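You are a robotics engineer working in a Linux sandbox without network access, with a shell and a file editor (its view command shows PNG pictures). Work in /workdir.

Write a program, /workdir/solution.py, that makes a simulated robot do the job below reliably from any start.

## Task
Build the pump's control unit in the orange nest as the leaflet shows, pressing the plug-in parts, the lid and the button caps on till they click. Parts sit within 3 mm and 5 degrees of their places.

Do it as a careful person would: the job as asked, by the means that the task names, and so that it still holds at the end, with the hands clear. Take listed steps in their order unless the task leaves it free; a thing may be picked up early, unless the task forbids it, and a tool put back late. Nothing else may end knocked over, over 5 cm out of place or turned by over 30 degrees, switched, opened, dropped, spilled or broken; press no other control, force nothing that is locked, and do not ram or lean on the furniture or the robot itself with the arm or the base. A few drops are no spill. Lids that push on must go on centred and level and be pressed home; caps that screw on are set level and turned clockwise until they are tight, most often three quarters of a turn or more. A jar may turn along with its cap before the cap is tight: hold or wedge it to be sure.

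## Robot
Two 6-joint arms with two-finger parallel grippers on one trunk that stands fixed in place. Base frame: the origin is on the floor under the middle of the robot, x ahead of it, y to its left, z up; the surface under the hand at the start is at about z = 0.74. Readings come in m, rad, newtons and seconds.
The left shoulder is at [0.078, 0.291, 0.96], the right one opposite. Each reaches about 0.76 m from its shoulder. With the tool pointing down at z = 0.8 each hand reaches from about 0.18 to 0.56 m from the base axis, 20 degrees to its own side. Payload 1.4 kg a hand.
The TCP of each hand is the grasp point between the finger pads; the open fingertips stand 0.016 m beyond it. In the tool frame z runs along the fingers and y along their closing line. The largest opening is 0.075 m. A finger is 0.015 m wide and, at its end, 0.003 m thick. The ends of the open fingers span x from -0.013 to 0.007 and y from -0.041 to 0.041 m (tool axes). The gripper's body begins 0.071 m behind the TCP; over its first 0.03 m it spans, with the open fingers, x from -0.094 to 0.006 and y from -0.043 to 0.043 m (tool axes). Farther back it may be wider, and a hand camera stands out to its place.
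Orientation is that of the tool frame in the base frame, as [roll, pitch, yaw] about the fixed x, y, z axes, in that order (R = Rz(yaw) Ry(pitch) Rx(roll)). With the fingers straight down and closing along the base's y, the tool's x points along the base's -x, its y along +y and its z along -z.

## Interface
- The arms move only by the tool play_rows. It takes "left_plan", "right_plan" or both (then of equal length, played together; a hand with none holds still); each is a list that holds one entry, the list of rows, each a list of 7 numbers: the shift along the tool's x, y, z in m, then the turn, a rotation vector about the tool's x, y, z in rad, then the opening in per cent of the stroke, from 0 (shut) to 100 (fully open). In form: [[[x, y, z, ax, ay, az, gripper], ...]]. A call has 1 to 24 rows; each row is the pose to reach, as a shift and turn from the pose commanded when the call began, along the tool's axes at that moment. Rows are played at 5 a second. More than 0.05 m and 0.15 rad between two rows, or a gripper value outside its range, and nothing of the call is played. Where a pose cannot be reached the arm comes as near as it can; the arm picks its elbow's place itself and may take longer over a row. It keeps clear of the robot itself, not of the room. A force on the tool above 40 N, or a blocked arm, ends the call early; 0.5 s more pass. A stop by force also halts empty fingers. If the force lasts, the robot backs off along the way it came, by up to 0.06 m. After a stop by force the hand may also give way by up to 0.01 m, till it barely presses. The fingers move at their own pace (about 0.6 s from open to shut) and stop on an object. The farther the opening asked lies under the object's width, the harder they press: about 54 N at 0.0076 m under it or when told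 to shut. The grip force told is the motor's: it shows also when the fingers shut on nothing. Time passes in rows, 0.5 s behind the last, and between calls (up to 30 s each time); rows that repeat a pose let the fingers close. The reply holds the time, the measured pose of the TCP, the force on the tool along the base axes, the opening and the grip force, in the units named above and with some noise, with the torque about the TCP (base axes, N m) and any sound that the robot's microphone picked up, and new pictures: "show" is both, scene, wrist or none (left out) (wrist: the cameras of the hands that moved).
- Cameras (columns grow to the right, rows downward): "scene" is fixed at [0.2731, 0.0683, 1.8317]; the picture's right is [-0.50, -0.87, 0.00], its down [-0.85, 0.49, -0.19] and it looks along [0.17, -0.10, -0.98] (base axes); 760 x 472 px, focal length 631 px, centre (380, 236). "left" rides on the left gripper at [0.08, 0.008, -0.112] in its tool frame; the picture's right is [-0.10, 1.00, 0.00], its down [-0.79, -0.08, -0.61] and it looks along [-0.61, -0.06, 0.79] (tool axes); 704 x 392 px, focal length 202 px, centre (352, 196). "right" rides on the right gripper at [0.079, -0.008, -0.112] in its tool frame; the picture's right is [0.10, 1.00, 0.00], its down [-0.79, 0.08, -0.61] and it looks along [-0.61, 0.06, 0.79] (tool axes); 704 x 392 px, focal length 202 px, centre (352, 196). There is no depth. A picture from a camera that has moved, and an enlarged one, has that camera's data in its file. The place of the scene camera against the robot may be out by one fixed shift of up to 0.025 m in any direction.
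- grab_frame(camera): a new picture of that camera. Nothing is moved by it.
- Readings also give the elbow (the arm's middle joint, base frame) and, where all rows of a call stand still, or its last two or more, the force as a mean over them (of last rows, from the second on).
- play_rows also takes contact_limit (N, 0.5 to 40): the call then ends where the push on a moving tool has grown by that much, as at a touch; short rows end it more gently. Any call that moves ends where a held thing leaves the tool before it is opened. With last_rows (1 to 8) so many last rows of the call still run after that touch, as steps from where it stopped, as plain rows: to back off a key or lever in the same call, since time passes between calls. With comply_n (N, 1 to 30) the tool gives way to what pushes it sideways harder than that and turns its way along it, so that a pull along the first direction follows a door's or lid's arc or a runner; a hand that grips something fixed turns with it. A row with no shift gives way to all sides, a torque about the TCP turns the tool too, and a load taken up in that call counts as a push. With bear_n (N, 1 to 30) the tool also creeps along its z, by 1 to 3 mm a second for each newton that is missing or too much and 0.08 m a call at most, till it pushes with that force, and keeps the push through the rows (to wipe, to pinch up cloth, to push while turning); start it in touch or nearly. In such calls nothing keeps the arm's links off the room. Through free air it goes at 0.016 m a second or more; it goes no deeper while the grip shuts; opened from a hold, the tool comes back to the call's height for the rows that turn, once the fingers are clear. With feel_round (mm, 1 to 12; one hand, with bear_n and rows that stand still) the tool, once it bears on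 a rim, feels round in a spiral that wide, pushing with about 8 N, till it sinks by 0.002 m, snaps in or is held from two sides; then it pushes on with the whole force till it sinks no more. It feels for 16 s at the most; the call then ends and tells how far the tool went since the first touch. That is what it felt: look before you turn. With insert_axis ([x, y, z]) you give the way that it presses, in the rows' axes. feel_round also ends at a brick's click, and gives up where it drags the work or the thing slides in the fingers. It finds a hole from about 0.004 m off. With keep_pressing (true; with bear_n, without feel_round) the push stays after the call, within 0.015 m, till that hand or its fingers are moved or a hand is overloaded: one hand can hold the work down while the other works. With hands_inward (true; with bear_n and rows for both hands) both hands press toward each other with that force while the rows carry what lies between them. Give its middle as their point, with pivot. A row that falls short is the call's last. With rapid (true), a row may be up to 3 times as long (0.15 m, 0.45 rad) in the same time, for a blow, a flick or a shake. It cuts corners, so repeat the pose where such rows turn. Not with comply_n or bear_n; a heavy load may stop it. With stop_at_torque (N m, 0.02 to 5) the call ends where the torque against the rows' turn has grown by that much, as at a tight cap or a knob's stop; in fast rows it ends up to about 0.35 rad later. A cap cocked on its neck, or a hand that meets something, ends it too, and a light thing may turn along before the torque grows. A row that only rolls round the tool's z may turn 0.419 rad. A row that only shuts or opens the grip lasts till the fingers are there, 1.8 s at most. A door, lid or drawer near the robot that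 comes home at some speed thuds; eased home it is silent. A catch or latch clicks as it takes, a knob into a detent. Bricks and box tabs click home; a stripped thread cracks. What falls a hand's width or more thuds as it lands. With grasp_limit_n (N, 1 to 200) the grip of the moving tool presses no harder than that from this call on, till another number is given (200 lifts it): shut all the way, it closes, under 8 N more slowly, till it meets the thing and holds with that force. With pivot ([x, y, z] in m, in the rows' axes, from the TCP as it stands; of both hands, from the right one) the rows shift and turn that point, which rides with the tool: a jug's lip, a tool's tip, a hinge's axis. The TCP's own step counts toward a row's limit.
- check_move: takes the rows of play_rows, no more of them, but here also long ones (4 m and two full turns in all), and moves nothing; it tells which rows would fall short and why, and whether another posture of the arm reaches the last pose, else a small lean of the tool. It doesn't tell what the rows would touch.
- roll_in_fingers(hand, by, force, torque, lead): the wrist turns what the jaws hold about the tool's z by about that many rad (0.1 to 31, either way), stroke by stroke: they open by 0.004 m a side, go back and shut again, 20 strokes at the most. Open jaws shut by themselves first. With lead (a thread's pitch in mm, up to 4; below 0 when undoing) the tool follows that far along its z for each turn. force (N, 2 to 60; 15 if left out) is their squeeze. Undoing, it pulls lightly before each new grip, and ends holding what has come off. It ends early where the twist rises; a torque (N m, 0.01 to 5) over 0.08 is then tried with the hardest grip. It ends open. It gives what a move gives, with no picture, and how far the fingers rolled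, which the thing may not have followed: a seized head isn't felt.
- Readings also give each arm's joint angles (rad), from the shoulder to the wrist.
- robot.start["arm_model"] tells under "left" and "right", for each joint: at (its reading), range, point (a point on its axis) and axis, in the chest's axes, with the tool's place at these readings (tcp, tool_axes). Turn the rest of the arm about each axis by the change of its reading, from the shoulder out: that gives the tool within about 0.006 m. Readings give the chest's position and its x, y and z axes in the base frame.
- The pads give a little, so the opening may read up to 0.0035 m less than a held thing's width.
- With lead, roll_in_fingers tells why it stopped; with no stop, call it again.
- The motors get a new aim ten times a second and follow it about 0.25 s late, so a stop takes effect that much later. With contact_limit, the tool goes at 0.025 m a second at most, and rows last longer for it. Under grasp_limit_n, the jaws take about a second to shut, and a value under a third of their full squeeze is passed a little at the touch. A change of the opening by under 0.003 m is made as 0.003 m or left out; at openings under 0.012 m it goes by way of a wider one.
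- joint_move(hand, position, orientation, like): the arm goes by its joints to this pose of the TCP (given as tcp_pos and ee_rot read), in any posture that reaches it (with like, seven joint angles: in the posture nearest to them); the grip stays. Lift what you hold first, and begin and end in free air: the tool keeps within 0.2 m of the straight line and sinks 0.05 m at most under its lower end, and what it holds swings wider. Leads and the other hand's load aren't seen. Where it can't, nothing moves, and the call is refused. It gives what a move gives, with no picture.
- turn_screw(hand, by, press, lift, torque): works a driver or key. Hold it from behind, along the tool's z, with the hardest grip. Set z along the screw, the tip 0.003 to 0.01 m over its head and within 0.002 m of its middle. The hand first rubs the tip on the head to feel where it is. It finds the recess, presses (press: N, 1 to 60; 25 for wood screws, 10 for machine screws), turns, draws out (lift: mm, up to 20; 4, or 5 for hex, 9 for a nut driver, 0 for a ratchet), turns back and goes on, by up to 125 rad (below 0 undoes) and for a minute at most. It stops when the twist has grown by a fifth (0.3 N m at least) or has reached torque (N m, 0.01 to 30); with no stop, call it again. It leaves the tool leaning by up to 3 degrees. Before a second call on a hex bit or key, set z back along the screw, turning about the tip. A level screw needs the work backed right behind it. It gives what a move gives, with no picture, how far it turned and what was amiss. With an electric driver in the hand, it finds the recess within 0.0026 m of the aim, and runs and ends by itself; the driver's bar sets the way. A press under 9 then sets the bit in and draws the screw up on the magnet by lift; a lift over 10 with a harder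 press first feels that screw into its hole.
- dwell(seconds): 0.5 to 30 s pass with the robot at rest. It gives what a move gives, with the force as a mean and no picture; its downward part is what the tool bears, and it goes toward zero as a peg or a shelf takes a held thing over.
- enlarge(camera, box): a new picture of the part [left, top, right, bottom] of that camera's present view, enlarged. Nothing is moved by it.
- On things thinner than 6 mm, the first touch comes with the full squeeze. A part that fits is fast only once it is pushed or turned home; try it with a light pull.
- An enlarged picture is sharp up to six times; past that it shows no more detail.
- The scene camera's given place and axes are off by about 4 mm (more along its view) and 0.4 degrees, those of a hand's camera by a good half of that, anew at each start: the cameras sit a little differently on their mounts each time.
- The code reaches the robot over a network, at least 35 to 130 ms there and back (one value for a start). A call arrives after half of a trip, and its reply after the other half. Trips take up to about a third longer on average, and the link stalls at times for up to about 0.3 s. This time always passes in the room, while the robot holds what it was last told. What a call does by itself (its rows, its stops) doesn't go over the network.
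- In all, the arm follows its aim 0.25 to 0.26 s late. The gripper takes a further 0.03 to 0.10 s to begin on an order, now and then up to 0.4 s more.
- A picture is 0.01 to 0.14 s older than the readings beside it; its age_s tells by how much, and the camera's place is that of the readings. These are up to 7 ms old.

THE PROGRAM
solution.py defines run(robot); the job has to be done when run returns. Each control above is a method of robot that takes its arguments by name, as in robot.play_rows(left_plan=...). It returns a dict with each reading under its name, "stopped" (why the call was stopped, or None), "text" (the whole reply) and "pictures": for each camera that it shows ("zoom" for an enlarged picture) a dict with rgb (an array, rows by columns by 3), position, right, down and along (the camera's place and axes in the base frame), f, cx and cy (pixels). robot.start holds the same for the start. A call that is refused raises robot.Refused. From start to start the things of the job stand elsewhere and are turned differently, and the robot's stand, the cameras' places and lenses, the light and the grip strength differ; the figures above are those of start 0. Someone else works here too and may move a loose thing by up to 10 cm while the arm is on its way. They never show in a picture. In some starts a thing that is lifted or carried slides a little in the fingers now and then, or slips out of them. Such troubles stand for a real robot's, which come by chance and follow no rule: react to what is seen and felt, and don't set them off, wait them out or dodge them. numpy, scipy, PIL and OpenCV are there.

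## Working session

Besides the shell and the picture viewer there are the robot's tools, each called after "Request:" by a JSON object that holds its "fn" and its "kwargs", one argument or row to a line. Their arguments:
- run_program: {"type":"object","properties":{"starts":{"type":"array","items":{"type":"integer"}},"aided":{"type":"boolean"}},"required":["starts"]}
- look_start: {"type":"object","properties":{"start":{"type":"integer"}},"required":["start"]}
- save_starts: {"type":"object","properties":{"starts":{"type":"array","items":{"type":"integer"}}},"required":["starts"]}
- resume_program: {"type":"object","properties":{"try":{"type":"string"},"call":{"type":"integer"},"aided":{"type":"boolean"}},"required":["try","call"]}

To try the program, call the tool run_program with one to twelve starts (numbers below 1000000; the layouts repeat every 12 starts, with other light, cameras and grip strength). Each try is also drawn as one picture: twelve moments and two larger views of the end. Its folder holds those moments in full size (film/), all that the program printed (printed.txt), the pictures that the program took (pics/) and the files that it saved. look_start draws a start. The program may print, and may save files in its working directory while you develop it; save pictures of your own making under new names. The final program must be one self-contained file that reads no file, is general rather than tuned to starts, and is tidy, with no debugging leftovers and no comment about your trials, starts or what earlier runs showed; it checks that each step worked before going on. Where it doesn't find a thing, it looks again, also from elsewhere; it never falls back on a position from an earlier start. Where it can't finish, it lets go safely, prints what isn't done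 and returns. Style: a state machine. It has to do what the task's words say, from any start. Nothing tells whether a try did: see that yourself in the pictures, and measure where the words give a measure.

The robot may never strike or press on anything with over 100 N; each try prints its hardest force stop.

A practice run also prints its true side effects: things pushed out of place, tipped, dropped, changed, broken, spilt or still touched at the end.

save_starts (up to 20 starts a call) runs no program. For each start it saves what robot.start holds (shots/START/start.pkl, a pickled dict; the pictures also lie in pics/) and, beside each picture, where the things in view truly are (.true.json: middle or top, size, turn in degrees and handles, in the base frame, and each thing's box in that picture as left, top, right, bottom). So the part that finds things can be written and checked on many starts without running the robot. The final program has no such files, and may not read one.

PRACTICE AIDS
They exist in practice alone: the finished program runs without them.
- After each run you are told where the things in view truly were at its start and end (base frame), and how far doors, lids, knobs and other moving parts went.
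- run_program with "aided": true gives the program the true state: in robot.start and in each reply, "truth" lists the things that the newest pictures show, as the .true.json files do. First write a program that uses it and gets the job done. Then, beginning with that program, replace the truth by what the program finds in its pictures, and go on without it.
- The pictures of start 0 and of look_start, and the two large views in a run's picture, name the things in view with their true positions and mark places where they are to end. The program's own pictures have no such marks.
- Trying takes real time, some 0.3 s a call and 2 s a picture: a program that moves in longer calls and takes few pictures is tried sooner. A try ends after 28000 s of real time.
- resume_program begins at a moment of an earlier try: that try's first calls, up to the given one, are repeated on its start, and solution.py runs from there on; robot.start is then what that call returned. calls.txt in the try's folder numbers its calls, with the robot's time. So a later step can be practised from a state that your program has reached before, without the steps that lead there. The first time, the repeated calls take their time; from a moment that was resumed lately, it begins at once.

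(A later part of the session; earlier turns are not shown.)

```bash
cd /workdir && cat src/7_job.py
```

```text
# ---------------------------------------------------------------- the job

PARKED = np.array([0.55, 0.0, 1.55, 1.35, 0, 0])
NEST_DEPTHS = (0, 0.014, -0.014, 0.028, -0.028, 0.042)
SURE = 0.45
SLANTS = np.array([rot('z', k * 30 * DEG) @ rot('y', 32 * DEG) @ -UP for k in range(12)])
# Where to aim a part, attempt by attempt, in units of its play: along the way that it skids on a rim, and across.
# Aimed a little short, it skids into its seat.
AIMS = np.array([(-0.55, 0), (-0.8, 0), (-1.4, 0), (-0.6, 0.8), (-0.6, -0.8), (0.3, 0), (-2.2, 0)])
TILTS = np.array([rot('z', k * 2 * math.pi / count)[0] * angle * DEG
                  for angle, count in ((0, 1), (15, 6), (31, 12)) for k in range(count)])


class GiveUp(Exception):
    """The job can't be finished."""


class Part:
    def __init__(self, name, kind, base, seat):
        self.name, self.kind, self.base, self.seat = name, kind, base, pose(None, np.array(seat) * MM)
        self.pose = None      # where it lies, once recognised
        self.leads = []       # where it may lie, likeliest first
        self.refuted = []     # where it was looked for in vain
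        self.place = None     # its pose in the nest's frame, once built in
        self.faith = 0.0      # how sure we are which end of it is the top
        self.clicked = False
        self.vetted = False   # whether it is known to be within reach at its turn
        self.tries = {}

    def count(self, what, limit):
        self.tries[what] = self.tries.get(what, 0) + 1
        if self.tries[what] > limit:
            raise GiveUp(f'too many {what} for the {self.name}')
        return self.tries[what]


class Job:
    """The state machine: each state is a method that returns the next state."""

    def __init__(self, robot):
        self.robot = robot
        self.arms = [Arm(robot, hand) for hand in SIDE]
        self.parts = {step[0]: Part(*step) for step in LEAFLET}
        self.nest, self.sightings, self.stops = None, [], 0
        self.arm = self.part = self.step = self.in_hand = self.pinched = self.station = self.correction = None
        self.aims = []

    def run(self, state):
        while state:
            try:
                state = state()
            except Interrupted as reason:
                print('move interrupted:', reason)
                state = self.recover

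    # -------- what is where

    def level(self):
        """The height above which the hands travel."""
        return BENCH + (0.088 if self.parts['lid'].place is not None else 0.068)

    def built(self, nest=None):
        nest = self.nest if nest is None else nest
        return [(NEST.solids, nest)] + [(part.kind.solids, nest @ part.place)
                                        for part in self.parts.values() if part.place is not None]

    def loose(self):
        """The other parts that have been recognised on the bench."""
        return [(part.kind.solids, part.pose) for part in self.parts.values()
                if part is not self.part and part.place is None and part.pose is not None]

    def relief(self, *more):
        guessed = [([Drum('hidden', (0, 0), part.kind.radius / MM + 3, (0, part.kind.hi[2] / MM))],
                    pose(None, part.leads[0])) for part in self.parts.values()
                   if part is not self.part and part.place is None and part.pose is None and part.leads]
        return Relief(self.nest, self.built() + self.loose() + guessed + list(more))

    def seat(self, nest):
        base = self.parts.get(self.part.base)
        return nest @ (base.place if base else np.eye(4)) @ self.part.seat

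    def around(self):
        return [self.arm.fingers()] + self.built() + self.loose()

    def on_nest(self, kind, T):
        """Whether a loose part lies on the nest or on what is in it, so that it may lie at any height and slant."""
        return (np.abs(apply(inv(self.nest) @ T, kind.corners)[:, :2]) < NEST.hi[:2]).all(1).any()

    def lying(self, kind, T):
        return T if self.on_nest(kind, T) else rested(kind, T)

    # -------- moving to look

    def park(self, arm):
        arm.travel(PARKED * (arm.side, 1, 1, 1, 1, 1), self.level() + 0.05)

    def use(self, arm):
        if self.arm not in (None, arm):
            self.park(self.arm)
        self.arm = arm

    def view(self, point, distance, sights=-UP, arms=None, liking=None):
        """Brings a hand's camera to look at a point, as nearly along one of the lines of sight as it easily can."""
        options = []
        for arm, further in itertools.product(arms or self.arms, (0, 0.05, 0.12)):
            q, lines, cost = viewpoints(arm, point, distance + further, self.level(), self.nest)
            cost += 12 * (1 - lines @ np.atleast_2d(sights).T).min(1) + 15 * further + 0.5 * (self.arm is not arm)
            cost += liking(q) if liking else 0.15 * np.abs(q - arm.q).sum(1)
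            if len(q):
                options.append((cost.min(), arm, q[cost.argmin()]))
        if not options:
            return False
        _, arm, q = min(options, key=lambda option: option[0])
        self.use(arm)
        arm.opening = WIDEST
        arm.travel(q, self.level())
        return True

    # -------- states: getting ready

    def prepare(self):
        for arm in self.arms:
            picture = arm.develop(self.robot.start['pictures'][arm.hand])
            uv = picture.project(bench_grid(0.01)[15:60, 25:125])
            seen = picture.contains(uv) & (uv[..., 1] < 0.43 * picture.size[1])
            arm.gain = (BENCH_COLOUR / np.median(picture.sample(uv)[seen], axis=0)).astype(np.float32)
        for arm in sorted(self.arms, key=lambda arm: -arm.side * arm.q[0]):
            arm.jump(PARKED * (arm.side, 1, 1, 1, 1, 1))
        return self.calibrate

    def calibrate(self):
        """Finds each arm's joint offsets and camera mount from several views of the nest."""
        for arm in self.arms[::-1]:
            self.find_nest(arm)
            self.find_fingers(arm)
            self.adjust()
            used = [arm.q]
            while sum(sighting[0] is arm for sighting in self.sightings) < 7 and len(used) < 12:
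                def novelty(q):
                    return -6 * np.linalg.norm((q[:, None] - used) * (1.5, 1.5, 1.5, 1, 1, 0.5), axis=2).min(1)

                self.view(self.nest[:3, 3], (0.25, 0.31)[len(used) % 2], arms=[arm], liking=novelty)
                used.append(arm.q)
                self.sight_nest(arm)
        return self.survey

    def find_nest(self, arm):
        aims = [(x, y, BENCH) for x in (0.52, 0.4, 0.62) for y in (0.05, -0.15, 0.25)]
        for aim in ([] if self.nest is None else [self.nest[:3, 3]]) + aims:
            if self.view(np.array(aim), 0.36, arms=[arm]):
                picture = arm.frame()
                for _, point in spot(NEST, picture, resemblance(NEST, picture), bench_grid(2 * MM))[:2]:
                    self.view(point, 0.33, arms=[arm])
                    picture = arm.zoom(point[None], NEST.radius + 0.04)
                    T, score = max((recognise(NEST, np.r_[point[:2], BENCH + dz], picture, [arm.fingers()], 0.06,
                                              (30, 30, 15, 5, 5, 20)) for dz in NEST_DEPTHS), key=lambda found: found[1])
                    if score > SURE + 0.1:
                        T = T @ NEST.turns[int(T[0, 1] < 0)]
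                        self.sightings.append((arm, arm.q + arm.slack, inv(picture.T) @ T))
                        self.nest = T if self.nest is None else self.nest
                        return
        raise GiveUp('the nest was not found')

    def sight_nest(self, arm):
        picture = arm.zoom(apply(self.nest, NEST.corners), 0.015)
        for dz in NEST_DEPTHS:
            for T in search(alone(NEST), [shifted(self.nest, dz * UP)], picture, [arm.fingers()], 0.04):
                T, share = fit(alone(NEST), T, picture, [arm.fingers()], (15, 15, 15, 3, 3, 3), 8 * MM)
                if share > SURE + 0.1:
                    self.sightings.append((arm, arm.q + arm.slack, inv(picture.T) @ T))
                    return self.adjust()

    def find_fingers(self, arm):
        fingers = [(gripper_solids(arm.width), np.eye(4))]
        picture = arm.zoom(apply(arm.tool(), [(0, y, z) for y in (-0.05, 0.05) for z in (0.016, -0.035)]), 0.005)
        T, share = fit(fingers, arm.tool(), picture, [], (3, 3, 3, 0.1, 0.1, 0.1), 8 * MM)
        if share > SURE:
            arm.mount = arm.seen_mount = inv(T) @ picture.T

    def adjust(self):
        """The arms' errors, the camera mounts and the nest's pose that best explain all sightings of the nest.

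        However far the joints are off, each hand reads nearly true just over the bench ahead of its shoulder."""
        spread = np.repeat([2.5 * DEG, 15 * MM, 0.4 * MM, 0.2 * DEG], (6, 3, 3, 3))
        noise = np.tile(np.repeat([0.7 * MM, 0.2 * DEG], 3), len(self.sightings))
        flexed = [flexure(arm.side, q) for arm, q, _ in self.sightings]
        trusted = [pose(DOWN, (0.375, 0.3 * arm.side, 0.79)) for arm in self.arms]

        def take(x):
            for arm, values in zip(self.arms, x[3:].reshape(2, -1) * spread):
                arm.offsets, arm.shift, arm.mount = values[:6], values[6:9], from_twist(values[9:]) @ arm.seen_mount
            self.nest = NEST.placed(NEST.rests[0], (x[0], x[1], BENCH), x[2])

        def errors(x):
            take(x)
            misfit = np.array([to_twist(inv(self.nest) @ arm.frames(q, flex)[6] @ arm.mount @ seen)
                               for (arm, q, seen), flex in zip(self.sightings, flexed)]).ravel() / noise
            off = [(arm.tool(joints_for(arm.side, T)) - T)[:3, 3] / MM + 0.7 * UP for arm, T in zip(self.arms, trusted)]
            return np.r_[misfit / (1 + (misfit / 3) ** 2) ** 0.25, np.ravel(off) / 1.2, x[3:]]

        first = np.r_[self.nest[:2, 3], math.atan2(self.nest[1, 0], self.nest[0, 0]), np.zeros(30)]
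        take(least_squares(errors, first, x_scale=np.r_[0.01, 0.01, 0.03, np.ones(30)], max_nfev=12).x)

    # -------- states: finding parts

    def survey(self):
        """Looks over the whole bench; each round does so from other places."""
        rounds = self.part.count('surveys', 4) if self.part else 0
        aside = (0, 0.12, -0.12)[rounds % 3]
        pictures = []
        aims = ((-0.29, 0.1), (-0.29, -0.17), (0, -0.2), (0.3, -0.17), (0.3, 0.1), (0, 0.12))
        for x, y in aims:
            if self.view(apply(self.nest, (x + aside, y, -0.008)), 0.38 - 0.02 * rounds,
                         liking=lambda q: 2 * np.abs(q[:, 0] + q[:, 5])):
                pictures.append((self.arm.frame(), self.arm.fingers()))
        if self.part:
            self.part.refuted = []
        self.take_stock(pictures, [part for part in self.parts.values() if part.place is None and part.pose is None])
        return self.search_tops if self.part and 'carries' in self.part.tries else self.choose

    def take_stock(self, pictures, parts):
        """Updates these parts from wide pictures: the large ones are recognised, the small ones get leads."""
        grid = bench_grid(2 * MM)
        free = furniture(self.nest, grid + (0.015, 0, 0)) == 0
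        for part in sorted(parts, key=lambda part: -part.kind.radius):
            found = []
            known = self.built() + [(other.kind.solids, other.pose) for other in self.parts.values()
                                    if other.place is None and other.pose is not None]
            for picture, fingers in pictures:
                like = resemblance(part.kind, picture) * (1 - picture.covered([fingers] + known))
                like[int(0.62 * len(like)):] = 0
                found += [(strength, np.r_[point[:2], BENCH], picture, fingers)
                          for strength, point in spot(part.kind, picture, like, grid, free) if picture.grain(point) < 3 * MM]
            found.sort(key=lambda lead: -lead[0])
            part.leads = []
            for _, point, _, _ in found:
                if all(np.linalg.norm(point - other) > 0.02 for other in part.leads + part.refuted):
                    part.leads.append(point)
            del part.leads[4:]
            for _, point, picture, fingers in found[:3] if part.kind.large else []:
                T, score = recognise(part.kind, point, picture, [fingers] + known, 0.04)
                if score > SURE and not self.on_nest(part.kind, T):
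                    part.pose = rested(part.kind, T)
                    break
        first, second = (part for part in self.parts.values() if part.kind is WHITE_CAP)
        if first in parts and second in parts:
            second.leads = second.leads[1:] + second.leads[:1]

    def choose(self):
        """First all parts are found, then those are fetched that the work will put out of reach, then the next is built in."""
        left = [part for part in self.parts.values() if part.place is None]
        if not left:
            return self.finish
        for self.part in left:
            if self.part.pose is None and (self.part is left[0] or self.part.leads and self.part.tries.get('looks', 0) < 4):
                return self.look
        for turn, self.part in enumerate(left):
            if self.part.pose is not None and not self.part.vetted:
                self.part.vetted = True
                if turn and (self.on_nest(self.part.kind, self.part.pose) or not self.within_reach(left[:turn], left[turn + 1:])):
                    return self.fetch
        self.part = left[0]
        return self.plan

    def within_reach(self, earlier, later):
        """Whether the part can be gripped once the earlier ones are built in."""
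        def final(part):
            return final(self.parts[part.base]) @ part.seat if part.base in self.parts else self.nest @ part.seat

        bodies = [(part.kind.solids, final(part)) for part in earlier]
        bodies += [(part.kind.solids, part.pose) for part in later if part.pose is not None]
        return grip_costs(self.part.kind, self.part.pose[None], self.arms, Relief(self.nest, self.built() + bodies))[0].min() < 8

    def look(self):
        """Follows the part's best lead with a close look, at a slant against the glare; if in doubt from other sides."""
        part, kind = self.part, self.part.kind
        if not part.leads:
            return self.survey
        part.count('looks', 30)
        point, sights = part.leads.pop(0), SLANTS
        for _ in range(3):
            if not self.view(point, 0.3 if kind.large else 0.23, sights):
                break
            picture = self.arm.zoom(point[None], kind.radius + 0.025)
            T, score = recognise(kind, point, picture, self.around(), 0.025)
            if score < SURE + 0.1 and 'carries' in part.tries:
                askew = self.recognise_askew(point + kind.middle, picture)
                T, score = askew if askew[1] > score + 0.15 else (T, score)
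            if score > SURE:
                return self.found(T, picture)
            if score < 0.25:
                break
            sights = sights[np.argsort(sights @ (point - picture.eye))[:-4]]
< truncated lines 296-473 >
...re, share + 0.1, 0.35)],
                           key=lambda found: found[1])
        if share > (0.25 if np.linalg.norm((T - self.held())[:3] @ np.r_[kind.middle, 1]) < 3 * MM else 0.38):
            self.in_hand = inv(arm.tool()) @ T
            arm.load = apply(self.in_hand, kind.corners)

    def carry(self):
        """Takes the part to above where it is to go, and checks how it sits in the fingers."""
        part, step, arm = self.part, self.step, self.arm
        part.count('carries', 30)
        if step.target is None:
            return self.put_aside
        arm.travel(arm.joints(step.target @ inv(self.in_hand)), self.level())
        self.see_held(arm.zoom(apply(self.held(), part.kind.corners), 0.012), self.built() + self.loose())
        targets, wider = ([step.target], WIDER_TO_RELEASE) if step.final else ([step.target, self.eased()], WIDER_TO_PICK)
        costs = effort(arm, targets @ inv(self.in_hand), np.full(len(targets), step.width), wider, self.relief(), True, step.final)
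        if np.isinf(costs.min()):
            return self.replan
        step.target, step.grip = targets[np.isfinite(costs).argmax()], inv(self.in_hand)
        self.station, self.correction = self.nest, np.zeros(3)
        return self.align if step.final else self.set_down

    def eased(self):
        """The part's place on the bench, a little askew to make up for how it has swung in the fingers. It rights itself."""
        step, kind = self.step, self.part.kind
        swing = to_twist(step.target @ step.grip @ self.in_hand @ inv(step.target))[3:]
        T = turned(step.target, swing * min(1, 8 * DEG / (np.linalg.norm(swing) + 1e-9)), apply(step.target, kind.middle))
        return shifted(T, (BENCH + MM - apply(T, kind.corners)[:, 2].min()) * UP)

    def replan(self):
        """The part doesn't sit in the fingers as planned: finds a way on from the grip as it is."""
        part, step, relief = self.part, self.step, self.relief()
        step.grip = inv(self.in_hand)
        if part.count('changes of plan', 12) % 3:
            self.step = plan_step(part.kind, step.source, self.seat(self.nest), self.arms, relief, step)
            if self.step:
                return self.carry
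        self.step = step
        return self.put_aside

    def put_aside(self):
        """Sets the held part down on a free spot, the way up that it had when it was picked."""
        step, arm, kind = self.step, self.arm, self.part.kind
        spot = self.relief().free_spots(kind.radius, [(0.46, 0.4 * arm.side)])[0]
        q = arm.joints(step.source @ inv(self.in_hand))
        tool = turned(arm.tool(q), UP * (arm.joints(pose(DOWN, spot + 0.03 * UP))[0] - q[0]), shoulder(arm.side))
        tool = shifted(tool, (spot - apply(tool @ self.in_hand, kind.middle)) * (1, 1, 0))
        tool = shifted(tool, UP * (BENCH - apply(tool, np.r_[arm.load, hull(step.width)])[:, 2].min()))
        step.target = tool @ self.in_hand
        arm.travel(arm.joints(tool), self.level())
        self.set_down()
        self.part.leads, self.part.pose = [np.r_[apply(self.part.pose, kind.middle)[:2], BENCH]], None
        return self.look

    def set_down(self):
        part, step, arm = self.part, self.step, self.arm
        goal = step.target @ inv(self.in_hand)
        foot = apply(inv(goal), np.r_[apply(step.target, part.kind.middle)[:2], BENCH])
        hover = arm.swung(goal, foot, 5 * MM)
        arm.go_straight(arm.joints(hover), 0.4)
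        arm.settle(hover, foot, (6, 6, 2.5, 0.9, 0.9, 3))
        arm.lower(foot, 10 * MM)
        self.let_go(foot, WIDER_TO_PICK)
        part.pose = rested(part.kind, part.pose, 0.03)
        return self.choose

    def let_go(self, foot, wider):
        arm = self.arm
        arm.press(foot, 0.5, 0.3)
        self.part.pose = self.held()
        arm.load, self.in_hand = np.zeros((0, 3)), None
        arm.grip(self.step.width + wider)
        arm.go_straight(arm.raised(arm.q, 0.025), 0.25)
        arm.lift(self.level())

    def recover(self):
        """After a stop, or with nothing in the fingers: backs off and takes up the work from where things are."""
        self.stops += 1
        if self.stops > 25:
            raise GiveUp('too many moves were stopped')
        arm, part = self.arm, self.part
        if self.in_hand is not None:
            arm.grip(0)
            if self.holding():
                arm.lift(self.level())
                return self.carry
            part.pose, part.clicked, self.in_hand, arm.load = self.held(), False, None, np.zeros((0, 3))
        if arm:
            arm.grip(arm.width + WIDER_TO_RELEASE)
            arm.lift(self.level())
        if part is None:
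            return self.calibrate
        return self.look if part.pose is None else self.check if self.on_seat() else self.lost

    # -------- states: building in

    def on_seat(self):
        due = next(part for part in self.parts.values() if part.place is None)
        return self.part is due and np.linalg.norm((due.pose - self.seat(self.nest))[:3, 3]) < 0.015

    def see_station(self, picture, held):
        """Measures the nest and the part's base, as they show from the present posture; False if they don't."""
        base = self.parts.get(self.part.base)
        carriers = [part for part in dict.fromkeys((self.parts['case'], base)) if part and part.place is not None]
        group = alone(NEST) + [(part.kind.solids, part.place) for part in carriers]
        others = [self.arm.fingers(), *held] + [(part.kind.solids, self.station @ part.place) for part in self.parts.values()
                                                if part.place is not None and part not in carriers]
        T, share = fit(group, self.station, picture, others, (3, 3, 2, 0.4, 0.4, 0.7), 3 * MM)
        for dz in (0, -5 * MM, 5 * MM):
            for guess in search(group, [shifted(self.nest, dz * UP)], picture, others, 0.012) if share < 0.55 else ():
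                other = fit(group, guess, picture, others, (5, 5, 3, 0.7, 0.7, 1), 3 * MM)
                T, share = other if other[1] > share + 0.03 else (T, share)
        if share < 0.3:
            return False
        self.station = T
        if base:
            others += [(solids, T @ place) for solids, place in group[:-1]]
            seen, share = fit(alone(base.kind), T @ base.place, picture, others, (0.7, 0.7, 0.1, 0.05, 0.05, 0.5), 1.5 * MM)
            if share > 0.35:
                base.place = base.place @ from_twist(to_twist(inv(T @ base.place) @ seen) * (1, 1, 0, 0, 0, 1))
        return True

    def measure_fit(self):
        """Measures the held part and its seat in one picture; returns the pose that the part is to end in."""
        kind, arm = self.part.kind, self.arm
        points = np.r_[apply(self.held(), kind.corners), apply(self.seat(self.station), kind.corners)]
        picture = arm.zoom(points, 0.025)
        if not self.see_station(picture, [(kind.solids, self.held())]):
            self.see_station(arm.zoom(apply(self.nest, NEST.corners), 0.01), [(kind.solids, self.held())])
        self.see_held(picture, self.built(self.station), (1, 0.5, 1, 0.7, 1.5, 0.7))
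        return kind.nearest_alike(self.seat(self.station), self.step.target)

    def align(self):
        """Brings the part to where a turn of the shoulder will lower it into its seat."""
        part, kind, arm = self.part, self.part.kind, self.arm
        part.count('attempts', 4 * len(AIMS))
        if not self.aims:
            return self.put_aside
        along, aside = self.aims.pop(0) * kind.play * MM
        near, lever = 0.52 * kind.play, max(kind.radius, 0.032)
        tolerance = (near, near, 3, 1.3, 1.3, 10 if kind.round else near * MM / (lever * DEG))
        for shot in range(7):
            self.step.target = self.measure_fit()
            slid = to_twist(self.in_hand @ self.step.grip)
            if np.linalg.norm(slid[3:]) > 6 * DEG or np.linalg.norm(slid[:3]) > 5 * MM:
                return self.carry
            foot = self.in_hand[:3, 3]
            skid = arm.skid(foot)
            mouth = shifted(self.step.target, self.correction + along * skid + aside * np.cross(UP, skid) + (kind.entry - MM) * UP)
            height = (self.held() - mouth)[2, 3]
            off = to_twist(inv(mouth) @ arm.swung(arm.tool(), foot, -height) @ self.in_hand)
            print(f'   off {np.round(off[:3] / MM, 2)} {np.round(off[3:] / DEG, 2)} gap {height / MM - 1:.1f}')
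            miss = max(np.hypot(*off[:2]), abs(off[5]) * lever * (not kind.round)) / (kind.play * MM)
            if shot and miss < 0.45 + 0.12 * shot and np.hypot(*off[3:5]) < (2 + 0.2 * shot) * DEG:
                return self.insert
            goal = mouth @ inv(self.in_hand)
            hover = arm.swung(goal, foot, 6 * MM)
            if arm.bend(arm.joints(hover)) < 0.4 * BEND_TO_INSERT:
                return self.replan
            if shot == 0 or miss > 3.5 or height > 0.014:
                arm.come_down(shifted(hover, self.station[:3, 0] * kind.detour), foot)
            path = unit(apply(hover, foot) - apply(goal, foot))
            across = unit(np.cross(path, (1, 0, 0)))
            arm.settle(hover, foot, tolerance, np.c_[across, np.cross(path, across), path], 10)
        return self.align

    def insert(self):
        """Lowers the part and bears on it; unless it clicks, looks whether it has gone in or stands on the rim."""
        part, kind, arm = self.part, self.part.kind, self.arm
        arm.heard, foot = '', self.in_hand[:3, 3]
        arm.lower(foot, (self.held() - self.step.target)[2, 3] - kind.entry + 12 * MM)
        self.report('lowered', self.step.target)
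        for forces in ((7, 13, 19), (23, 28)) if kind.clicks else ((5,), (10,)):
            self.bear_down(foot, forces)
            self.report('borne', self.step.target)
            if 'snap' in arm.heard:
                return self.release
            arm.press(foot, 2, 0.3)
            off = to_twist(inv(self.measure_fit()) @ self.held())
            print(f'   seen {np.round(off[:3] / MM, 2)} {np.round(off[3:] / DEG, 2)}')
            if np.hypot(*off[:2]) > (kind.play + 1.3) * MM or off[2] > kind.entry - 2 * MM:
                break
            if off[2] < 2.5 * MM and (not kind.clicks or max(forces) > 25):
                return self.release
        sight = apply(self.held(), kind.middle) - (arm.tool() @ arm.mount)[:3, 3]
        misjudged, on_rim = off[2] - kind.entry, (kind.play + 1.3) * MM < np.hypot(*off[:2]) < 9 * MM
        if abs(misjudged) < (10 if on_rim else 5) * MM:
            self.correction = (misjudged - np.clip(misjudged, -1.5 * MM, 1.5 * MM)) * sight / min(sight[2], -0.1)
        arm.go_straight(arm.raised(arm.q, 0.012), 0.2)
        return self.align

    def report(self, what, target):
        off = to_twist(inv(target) @ self.held())
        print('  ', what, np.round(off[:3] / MM, 2), np.round(off[3:] / DEG, 2), 'snap' in self.arm.heard)

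    def bear_down(self, point, forces):
        """Presses harder and harder till the part clicks."""
        for force in forces:
            if 'snap' not in self.arm.heard:
                with contextlib.suppress(Interrupted):
                    self.arm.press(point, force)
                print('   pressed', force, 'snap' in self.arm.heard)

    def release(self):
        self.let_go(self.in_hand[:3, 3], WIDER_TO_RELEASE)
        self.part.clicked = 'snap' in self.arm.heard
        return self.check

    def check(self):
        """Looks whether the part is home; if not it is pushed again, or taken up again."""
        part, kind, arm = self.part, self.part.kind, self.arm
        part.count('checks', 10)
        arm.grip(WIDEST)
        picture = arm.zoom(apply(part.pose, kind.corners), 0.03)
        self.see_station(picture, [(kind.solids, part.pose)])
        seat = kind.nearest_alike(self.seat(self.station), part.pose)
        others = [arm.fingers()] + self.built(self.station)
        doubt = np.r_[0.3 * kind.play, 0.3 * kind.play, 2, 1, 1, 1]
        T, share = max((fit(alone(kind), shifted(seat, dz * UP), picture, others, doubt, 2 * MM)
                        for dz in np.linspace(0, kind.entry, 4)), key=lambda found: found[1])
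        off = to_twist(inv(seat) @ T)
        print(f'{part.name}: check', np.round(off[:3] / MM, 2), np.round(off[3:] / DEG, 2), round(share, 2), part.clicked)
        seen = share > 0.33 and np.hypot(*off[:2]) < 2.5 * MM and np.linalg.norm(off[3:]) < 4 * DEG
        pushed = not kind.clicks or part.clicked or part.tries.get('pushes', 0) >= 2
        if (seen and off[2] < (3.5 if part.clicked else 2) * MM and pushed) or (part.clicked and not seen):
            part.place = inv(self.station) @ seat @ from_twist(off * (1, 1, 0, 0, 0, 1) * (seen and kind.large))
            return self.choose
        part.pose = T
        if not seen:
            return self.lost
        self.top_known(picture)
        part.pose = self.nest @ inv(self.station) @ part.pose
        return self.push_home if kind.clicks and off[2] < kind.entry and part.pose[2, 2] > 0 else self.plan

    def push_home(self):
        """Presses on the part's top with the shut fingertips."""
        part, kind = self.part, self.part.kind
        part.count('pushes', 4)
        crown = apply(inv(self.seat(self.nest)) @ part.pose, (0, 0, kind.crown))
        push = plan_push(apply(self.seat(self.nest), crown), self.arms, self.relief())
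        if push is None:
            raise GiveUp(f'no way to press on the {part.name}')
        arm, tip, tool = push
        self.use(arm)
        arm.opening = 0
        arm.travel(arm.joints(tool), self.level() + 0.01)
        for _ in range(2):
            self.see_station(arm.zoom(apply(part.pose, kind.corners), 0.04), [(kind.solids, part.pose)])
            hover = arm.swung(shifted(tool, apply(self.seat(self.station), crown) - apply(tool, tip)), tip, 6 * MM)
            arm.go_straight(arm.joints(hover), 0.3)
            arm.settle(hover, tip, (1, 1, 2, 2, 2, 5))
        arm.heard = ''
        arm.lower(tip, 12 * MM)
        self.bear_down(tip, (12, 20, 27, 33))
        arm.press(tip, 0.5, 0.3)
        part.clicked |= 'snap' in arm.heard
        arm.go_straight(arm.raised(arm.q, 0.02), 0.25)
        arm.lift(self.level())
        return self.check

    def finish(self):
        self.park(self.arm)
        print('the control unit is built')

    def give_up(self, reason):
        """Lets go safely and tells what is left."""
        with contextlib.suppress(Interrupted, self.robot.Refused):
            if self.in_hand is not None and self.holding():
                self.put_aside()
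            if self.arm:
                self.park(self.arm)
        print(f'not done ({reason}):', ', '.join(name for name, part in self.parts.items() if part.place is None))


def run(robot):
    job = Job(robot)
    try:
        job.run(job.prepare)
    except (GiveUp, robot.Refused) as reason:
        job.give_up(reason)
```

```bash
cd /workdir && sed -n 294,476p src/7_job.py
```

```text
                break
            sights = sights[np.argsort(sights @ (point - picture.eye))[:-4]]
        part.refuted.append(point)
        elsewhere = part.leads
        self.take_stock([(self.arm.frame(), self.arm.fingers())], [part])
        part.leads = elsewhere[:1] + part.leads[:1] + elsewhere[1:]
        return self.choose

    def recognise_askew(self, point, picture):
        """Recognises the part where it may lie on other things, at any slant."""
        kind = self.part.kind
        point = self.relief().under(point, picture.eye, kind)
        return recognise(kind, point, picture, self.around(), 0.6 * kind.radius + 0.008, (20, 20, 10, 10, 10, 20), TILTS)

    def search_tops(self):
        """Looks for a part that may have fallen onto the nest or a large part, by its colour where that shouldn't be."""
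        part, kind, grid = self.part, self.part.kind, bench_grid(2 * MM) + 0.02 * UP
        part.count('searches', 12)
        tops = [(other.kind, other.pose) for other in self.parts.values()
                if other.place is None and other.pose is not None and other.kind.large and not kind.large]
        for top, place in [(NEST, self.nest)] + (tops if 'surveys' in part.tries else []):
            near = (np.abs(apply(inv(place), grid) - top.middle) < top.hi - top.middle + 0.02 + kind.radius).all(-1)
            sights, others = unit(SLANTS - 0.6 * UP), [body for body in self.loose() if body[1] is not place]
            for _ in range(3 if part.pose is None else 0):
                if not self.view(place[:3, 3], 0.28, sights):
                    break
                wide = self.arm.frame()
                like = resemblance(kind, wide) if kind.large else strangeness(kind, wide, self.built() + self.loose())
                like *= 1 - wide.covered([self.arm.fingers()] + others)
                for _, point in [lead for lead in spot(kind, wide, like, grid, near) if lead[0] > 0.06][:3]:
                    picture = self.arm.zoom(point[None], kind.radius + 0.025)
                    T, score = self.recognise_askew(point, picture)
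                    if score > SURE:
                        return self.found(T, picture)
                sights = sights[np.argsort(sights @ (place[:3, 3] - wide.eye))[:-4]]
        return self.choose

    def found(self, T, picture):
        part = self.part
        part.pose, part.refuted, part.vetted, part.faith = self.lying(part.kind, T), [], False, 0.0
        return self.choose if self.top_known(picture) else self.look_for_top

    def top_known(self, picture):
        """Turns the part's pose end for end if its marks say so; tells whether its top is known."""
        part, kind = self.part, self.part.kind
        if not len(kind.marks):
            return True
        other = part.pose @ turned(np.eye(4), (0, math.pi, 0), kind.middle)
        news = marks_seen(kind, part.pose, picture, self.around()) - marks_seen(kind, other, picture, self.around())
        part.faith = news + part.faith * (0.6 if news < 0 else 1)
        if part.faith < 0:
            part.pose = other
        part.faith = min(abs(part.faith), 1.5)
        return part.faith > 0.6

    def look_for_top(self):
        part, kind = self.part, self.part.kind
        middle = apply(part.pose, kind.middle)
        end = part.pose[:3, 2] * np.sign(part.pose[:3, 2] @ (middle - shoulder(self.arm.side)))
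        for way in (1, -1):
            if self.view(middle, 0.21, unit(0.8 * way * end * (1, 1, 0) - UP)):
                picture = self.find_again()
                if picture is None:
                    return self.lost
                if self.top_known(picture):
                    break
        return self.choose

    def find_again(self):
        """Refines the pose of the part where it was last seen; returns the picture, or None if it isn't there."""
        part, kind = self.part, self.part.kind
        picture = self.arm.zoom(apply(part.pose, kind.corners), 0.012)
        guesses = [turned(part.pose, UP * angle * DEG, apply(part.pose, kind.middle)) for angle in (0, -6, 6, -14, 14)]
        askew = self.lying(kind, part.pose) is part.pose
        best, doubt = (0, None), (6, 6, 4, 5, 5, 10) if askew else (6, 6, 0.8, 0.5, 0.5, 10)
        for T in [part.pose] + search(alone(kind), guesses, picture, self.around(), 0.012)[:2]:
            T, share = fit_part(kind, T, picture, self.around(), doubt, 3 * MM)
            score = share * ramp(plausibility(kind, T, picture, self.around()), 0.1, 0.35)
            best = max(best, (score, T), key=lambda found: found[0])
        if best[0] < SURE - 0.03 * min(part.tries.get('plans', 0), 4):
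            return None
        part.pose = best[1]
        return picture

    def lost(self):
        """The part isn't where it should be: look for it round about."""
        part = self.part
        point = np.r_[apply(part.pose, part.kind.middle)[:2], BENCH]
        self.arm.load, self.in_hand, part.pose, part.refuted = np.zeros((0, 3)), None, None, []
        part.leads = [point]
        if self.view(point, 0.36):
            self.take_stock([(self.arm.frame(), self.arm.fingers())], [part])
            part.leads.sort(key=lambda lead: np.linalg.norm(lead - point) > 0.13)
            if part.pose is not None:
                part.leads, part.pose = [np.r_[apply(part.pose, part.kind.middle)[:2], BENCH]] + part.leads, None
                return self.look
        return self.search_tops if np.linalg.norm(point - self.nest[:3, 3]) < 0.11 + part.kind.radius else self.choose

    # -------- states: fetching

    def plan(self):
        part = self.part
        part.count('plans', 16)
        self.step = plan_step(part.kind, self.lying(part.kind, part.pose), self.seat(self.nest), self.arms, self.relief())
        if self.step is None:
            return self.fetch
        part.pose = self.step.source
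        return self.pick

    def fetch(self):
        """Plans to bring the part nearer in any grip, or first a neighbour that is in the way."""
        part = self.part
        part.count('fetches', 6)
        lying = [other for other in self.parts.values() if other.place is None and other.pose is not None]
        for self.part in sorted(lying, key=lambda other: np.linalg.norm((other.pose - part.pose)[:3, 3])):
            self.step = plan_pinch(part.kind, part.pose, self.arms, self.relief((part.kind.solids, part.pose)))
            if self.step:
                part.vetted = self.part is part
                return self.pick if self.part is part else self.fetch
        return self.choose

    def pick(self):
        part, step, arm = self.part, self.step, self.step.arm
        self.use(arm)
        arm.opening = WIDEST
        arm.travel(arm.joints(step.source @ step.grip), self.level())
        picture = self.find_again()
        if picture is None:
            return self.lost
        self.top_known(picture)
        part.pose = part.kind.nearest_alike(part.pose, step.source)
        change, goal = to_twist(inv(step.source) @ part.pose), part.pose @ step.grip
        moved = max(np.linalg.norm(change[:3]) / (6 * MM), np.linalg.norm(change[3:]) / (8 * DEG))
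        if moved > 2.5 or moved > 1 and np.isinf(effort(arm, goal[None], np.array([step.width]), WIDER_TO_PICK, self.relief(), True)[0]):
            part.vetted = False
            return self.choose
        arm.opening = min(step.width + WIDER_TO_PICK, WIDEST)
        arm.go_straight(arm.joints(shifted(goal, 0.02 * UP)), 0.6)
        closing = unit(goal[:3, 1] * (1, 1, 0))
        axes = np.c_[np.cross(closing, UP), closing, UP]
        arm.settle(shifted(goal, 0.02 * UP), PAD, (3, 2.5, 5, 2, 2, 2.5), axes, 3)
        arm.go_straight(arm.joints(goal), 0.2)
        arm.settle(goal, PAD, (1.8, 2.5, 1.3, 2, 2, 2.5), axes, 6)
        before = arm.tool()
        arm.grip(0)
        if not self.holding() or step.target is not None and not -4.5 * MM < arm.width - step.width < 2 * MM:
            arm.grip(step.width + WIDER_TO_PICK)
            arm.lift(self.level())
            return self.lost
        off = to_twist(inv(before) @ part.pose @ step.grip)
        self.in_hand = from_twist(off * (1, 0, 1, 0, 1, 0)) @ inv(step.grip)
        arm.load, self.pinched, self.aims = apply(self.in_hand, part.kind.corners), step.grip[:3, 1], list(AIMS)
        arm.go_straight(arm.raised(arm.q, 0.02), 0.25)
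        return self.carry

    def holding(self):
        return self.arm.width > np.clip(self.step.width - 4.5 * MM, MM, 8 * MM)

    def held(self):
        return self.arm.tool() @ self.in_hand

    def see_held(self, picture, others, doubt=(2.5, 0.7, 2.5, 1, 3, 1)):
        """Measures how the part sits in the fingers, in which it may have slid or swung."""
        kind, arm = self.part.kind, self.arm
        if not self.holding():
            raise Interrupted('the fingers are empty')
        others = [arm.fingers()] + others
        axes, pad, expected = arm.tool()[:3, :3], apply(arm.tool(), PAD), self.held()
        # A small part stays flat on the pads; a large one may hang a little askew.
        give = np.ones(6) if kind.large else np.array([1, 1, 1, 0.3, 1, 0.3])
        if not kind.large:
            expected = turned(expected, np.cross(expected[:3, :3] @ self.pinched, axes[:, 1]), pad)
        T, share = fit_part(kind, expected, picture, others, doubt * give, 3 * MM, axes)
        if share < SURE + 0.15:
            swung = [turned(expected, axes[:, 1] * angle * DEG, pad) for angle in range(-30, 31, 6)]
            sight = unit(apply(T, kind.middle) - picture.eye)
            guesses = search(alone(kind), swung, picture, others, 0.012)[:3]
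            guesses += [shifted(T, deeper * MM * sight) for deeper in (-7, 7, -14, 14) if share < SURE]
            fits = [fit_part(kind, guess, picture, others, (6, 1, 6, 1.5, 10, 1.5) * give, 3 * MM, axes) for guess in guesses]
            T, share = max([(T, share)] + [found for found in fits if found[1] > max(1.25 * share, share + 0.1, 0.35)],
                           key=lambda found: found[1])
        if share > (0.25 if np.linalg.norm((T - self.held())[:3] @ np.r_[kind.middle, 1]) < 3 * MM else 0.38):
            self.in_hand = inv(arm.tool()) @ T
```

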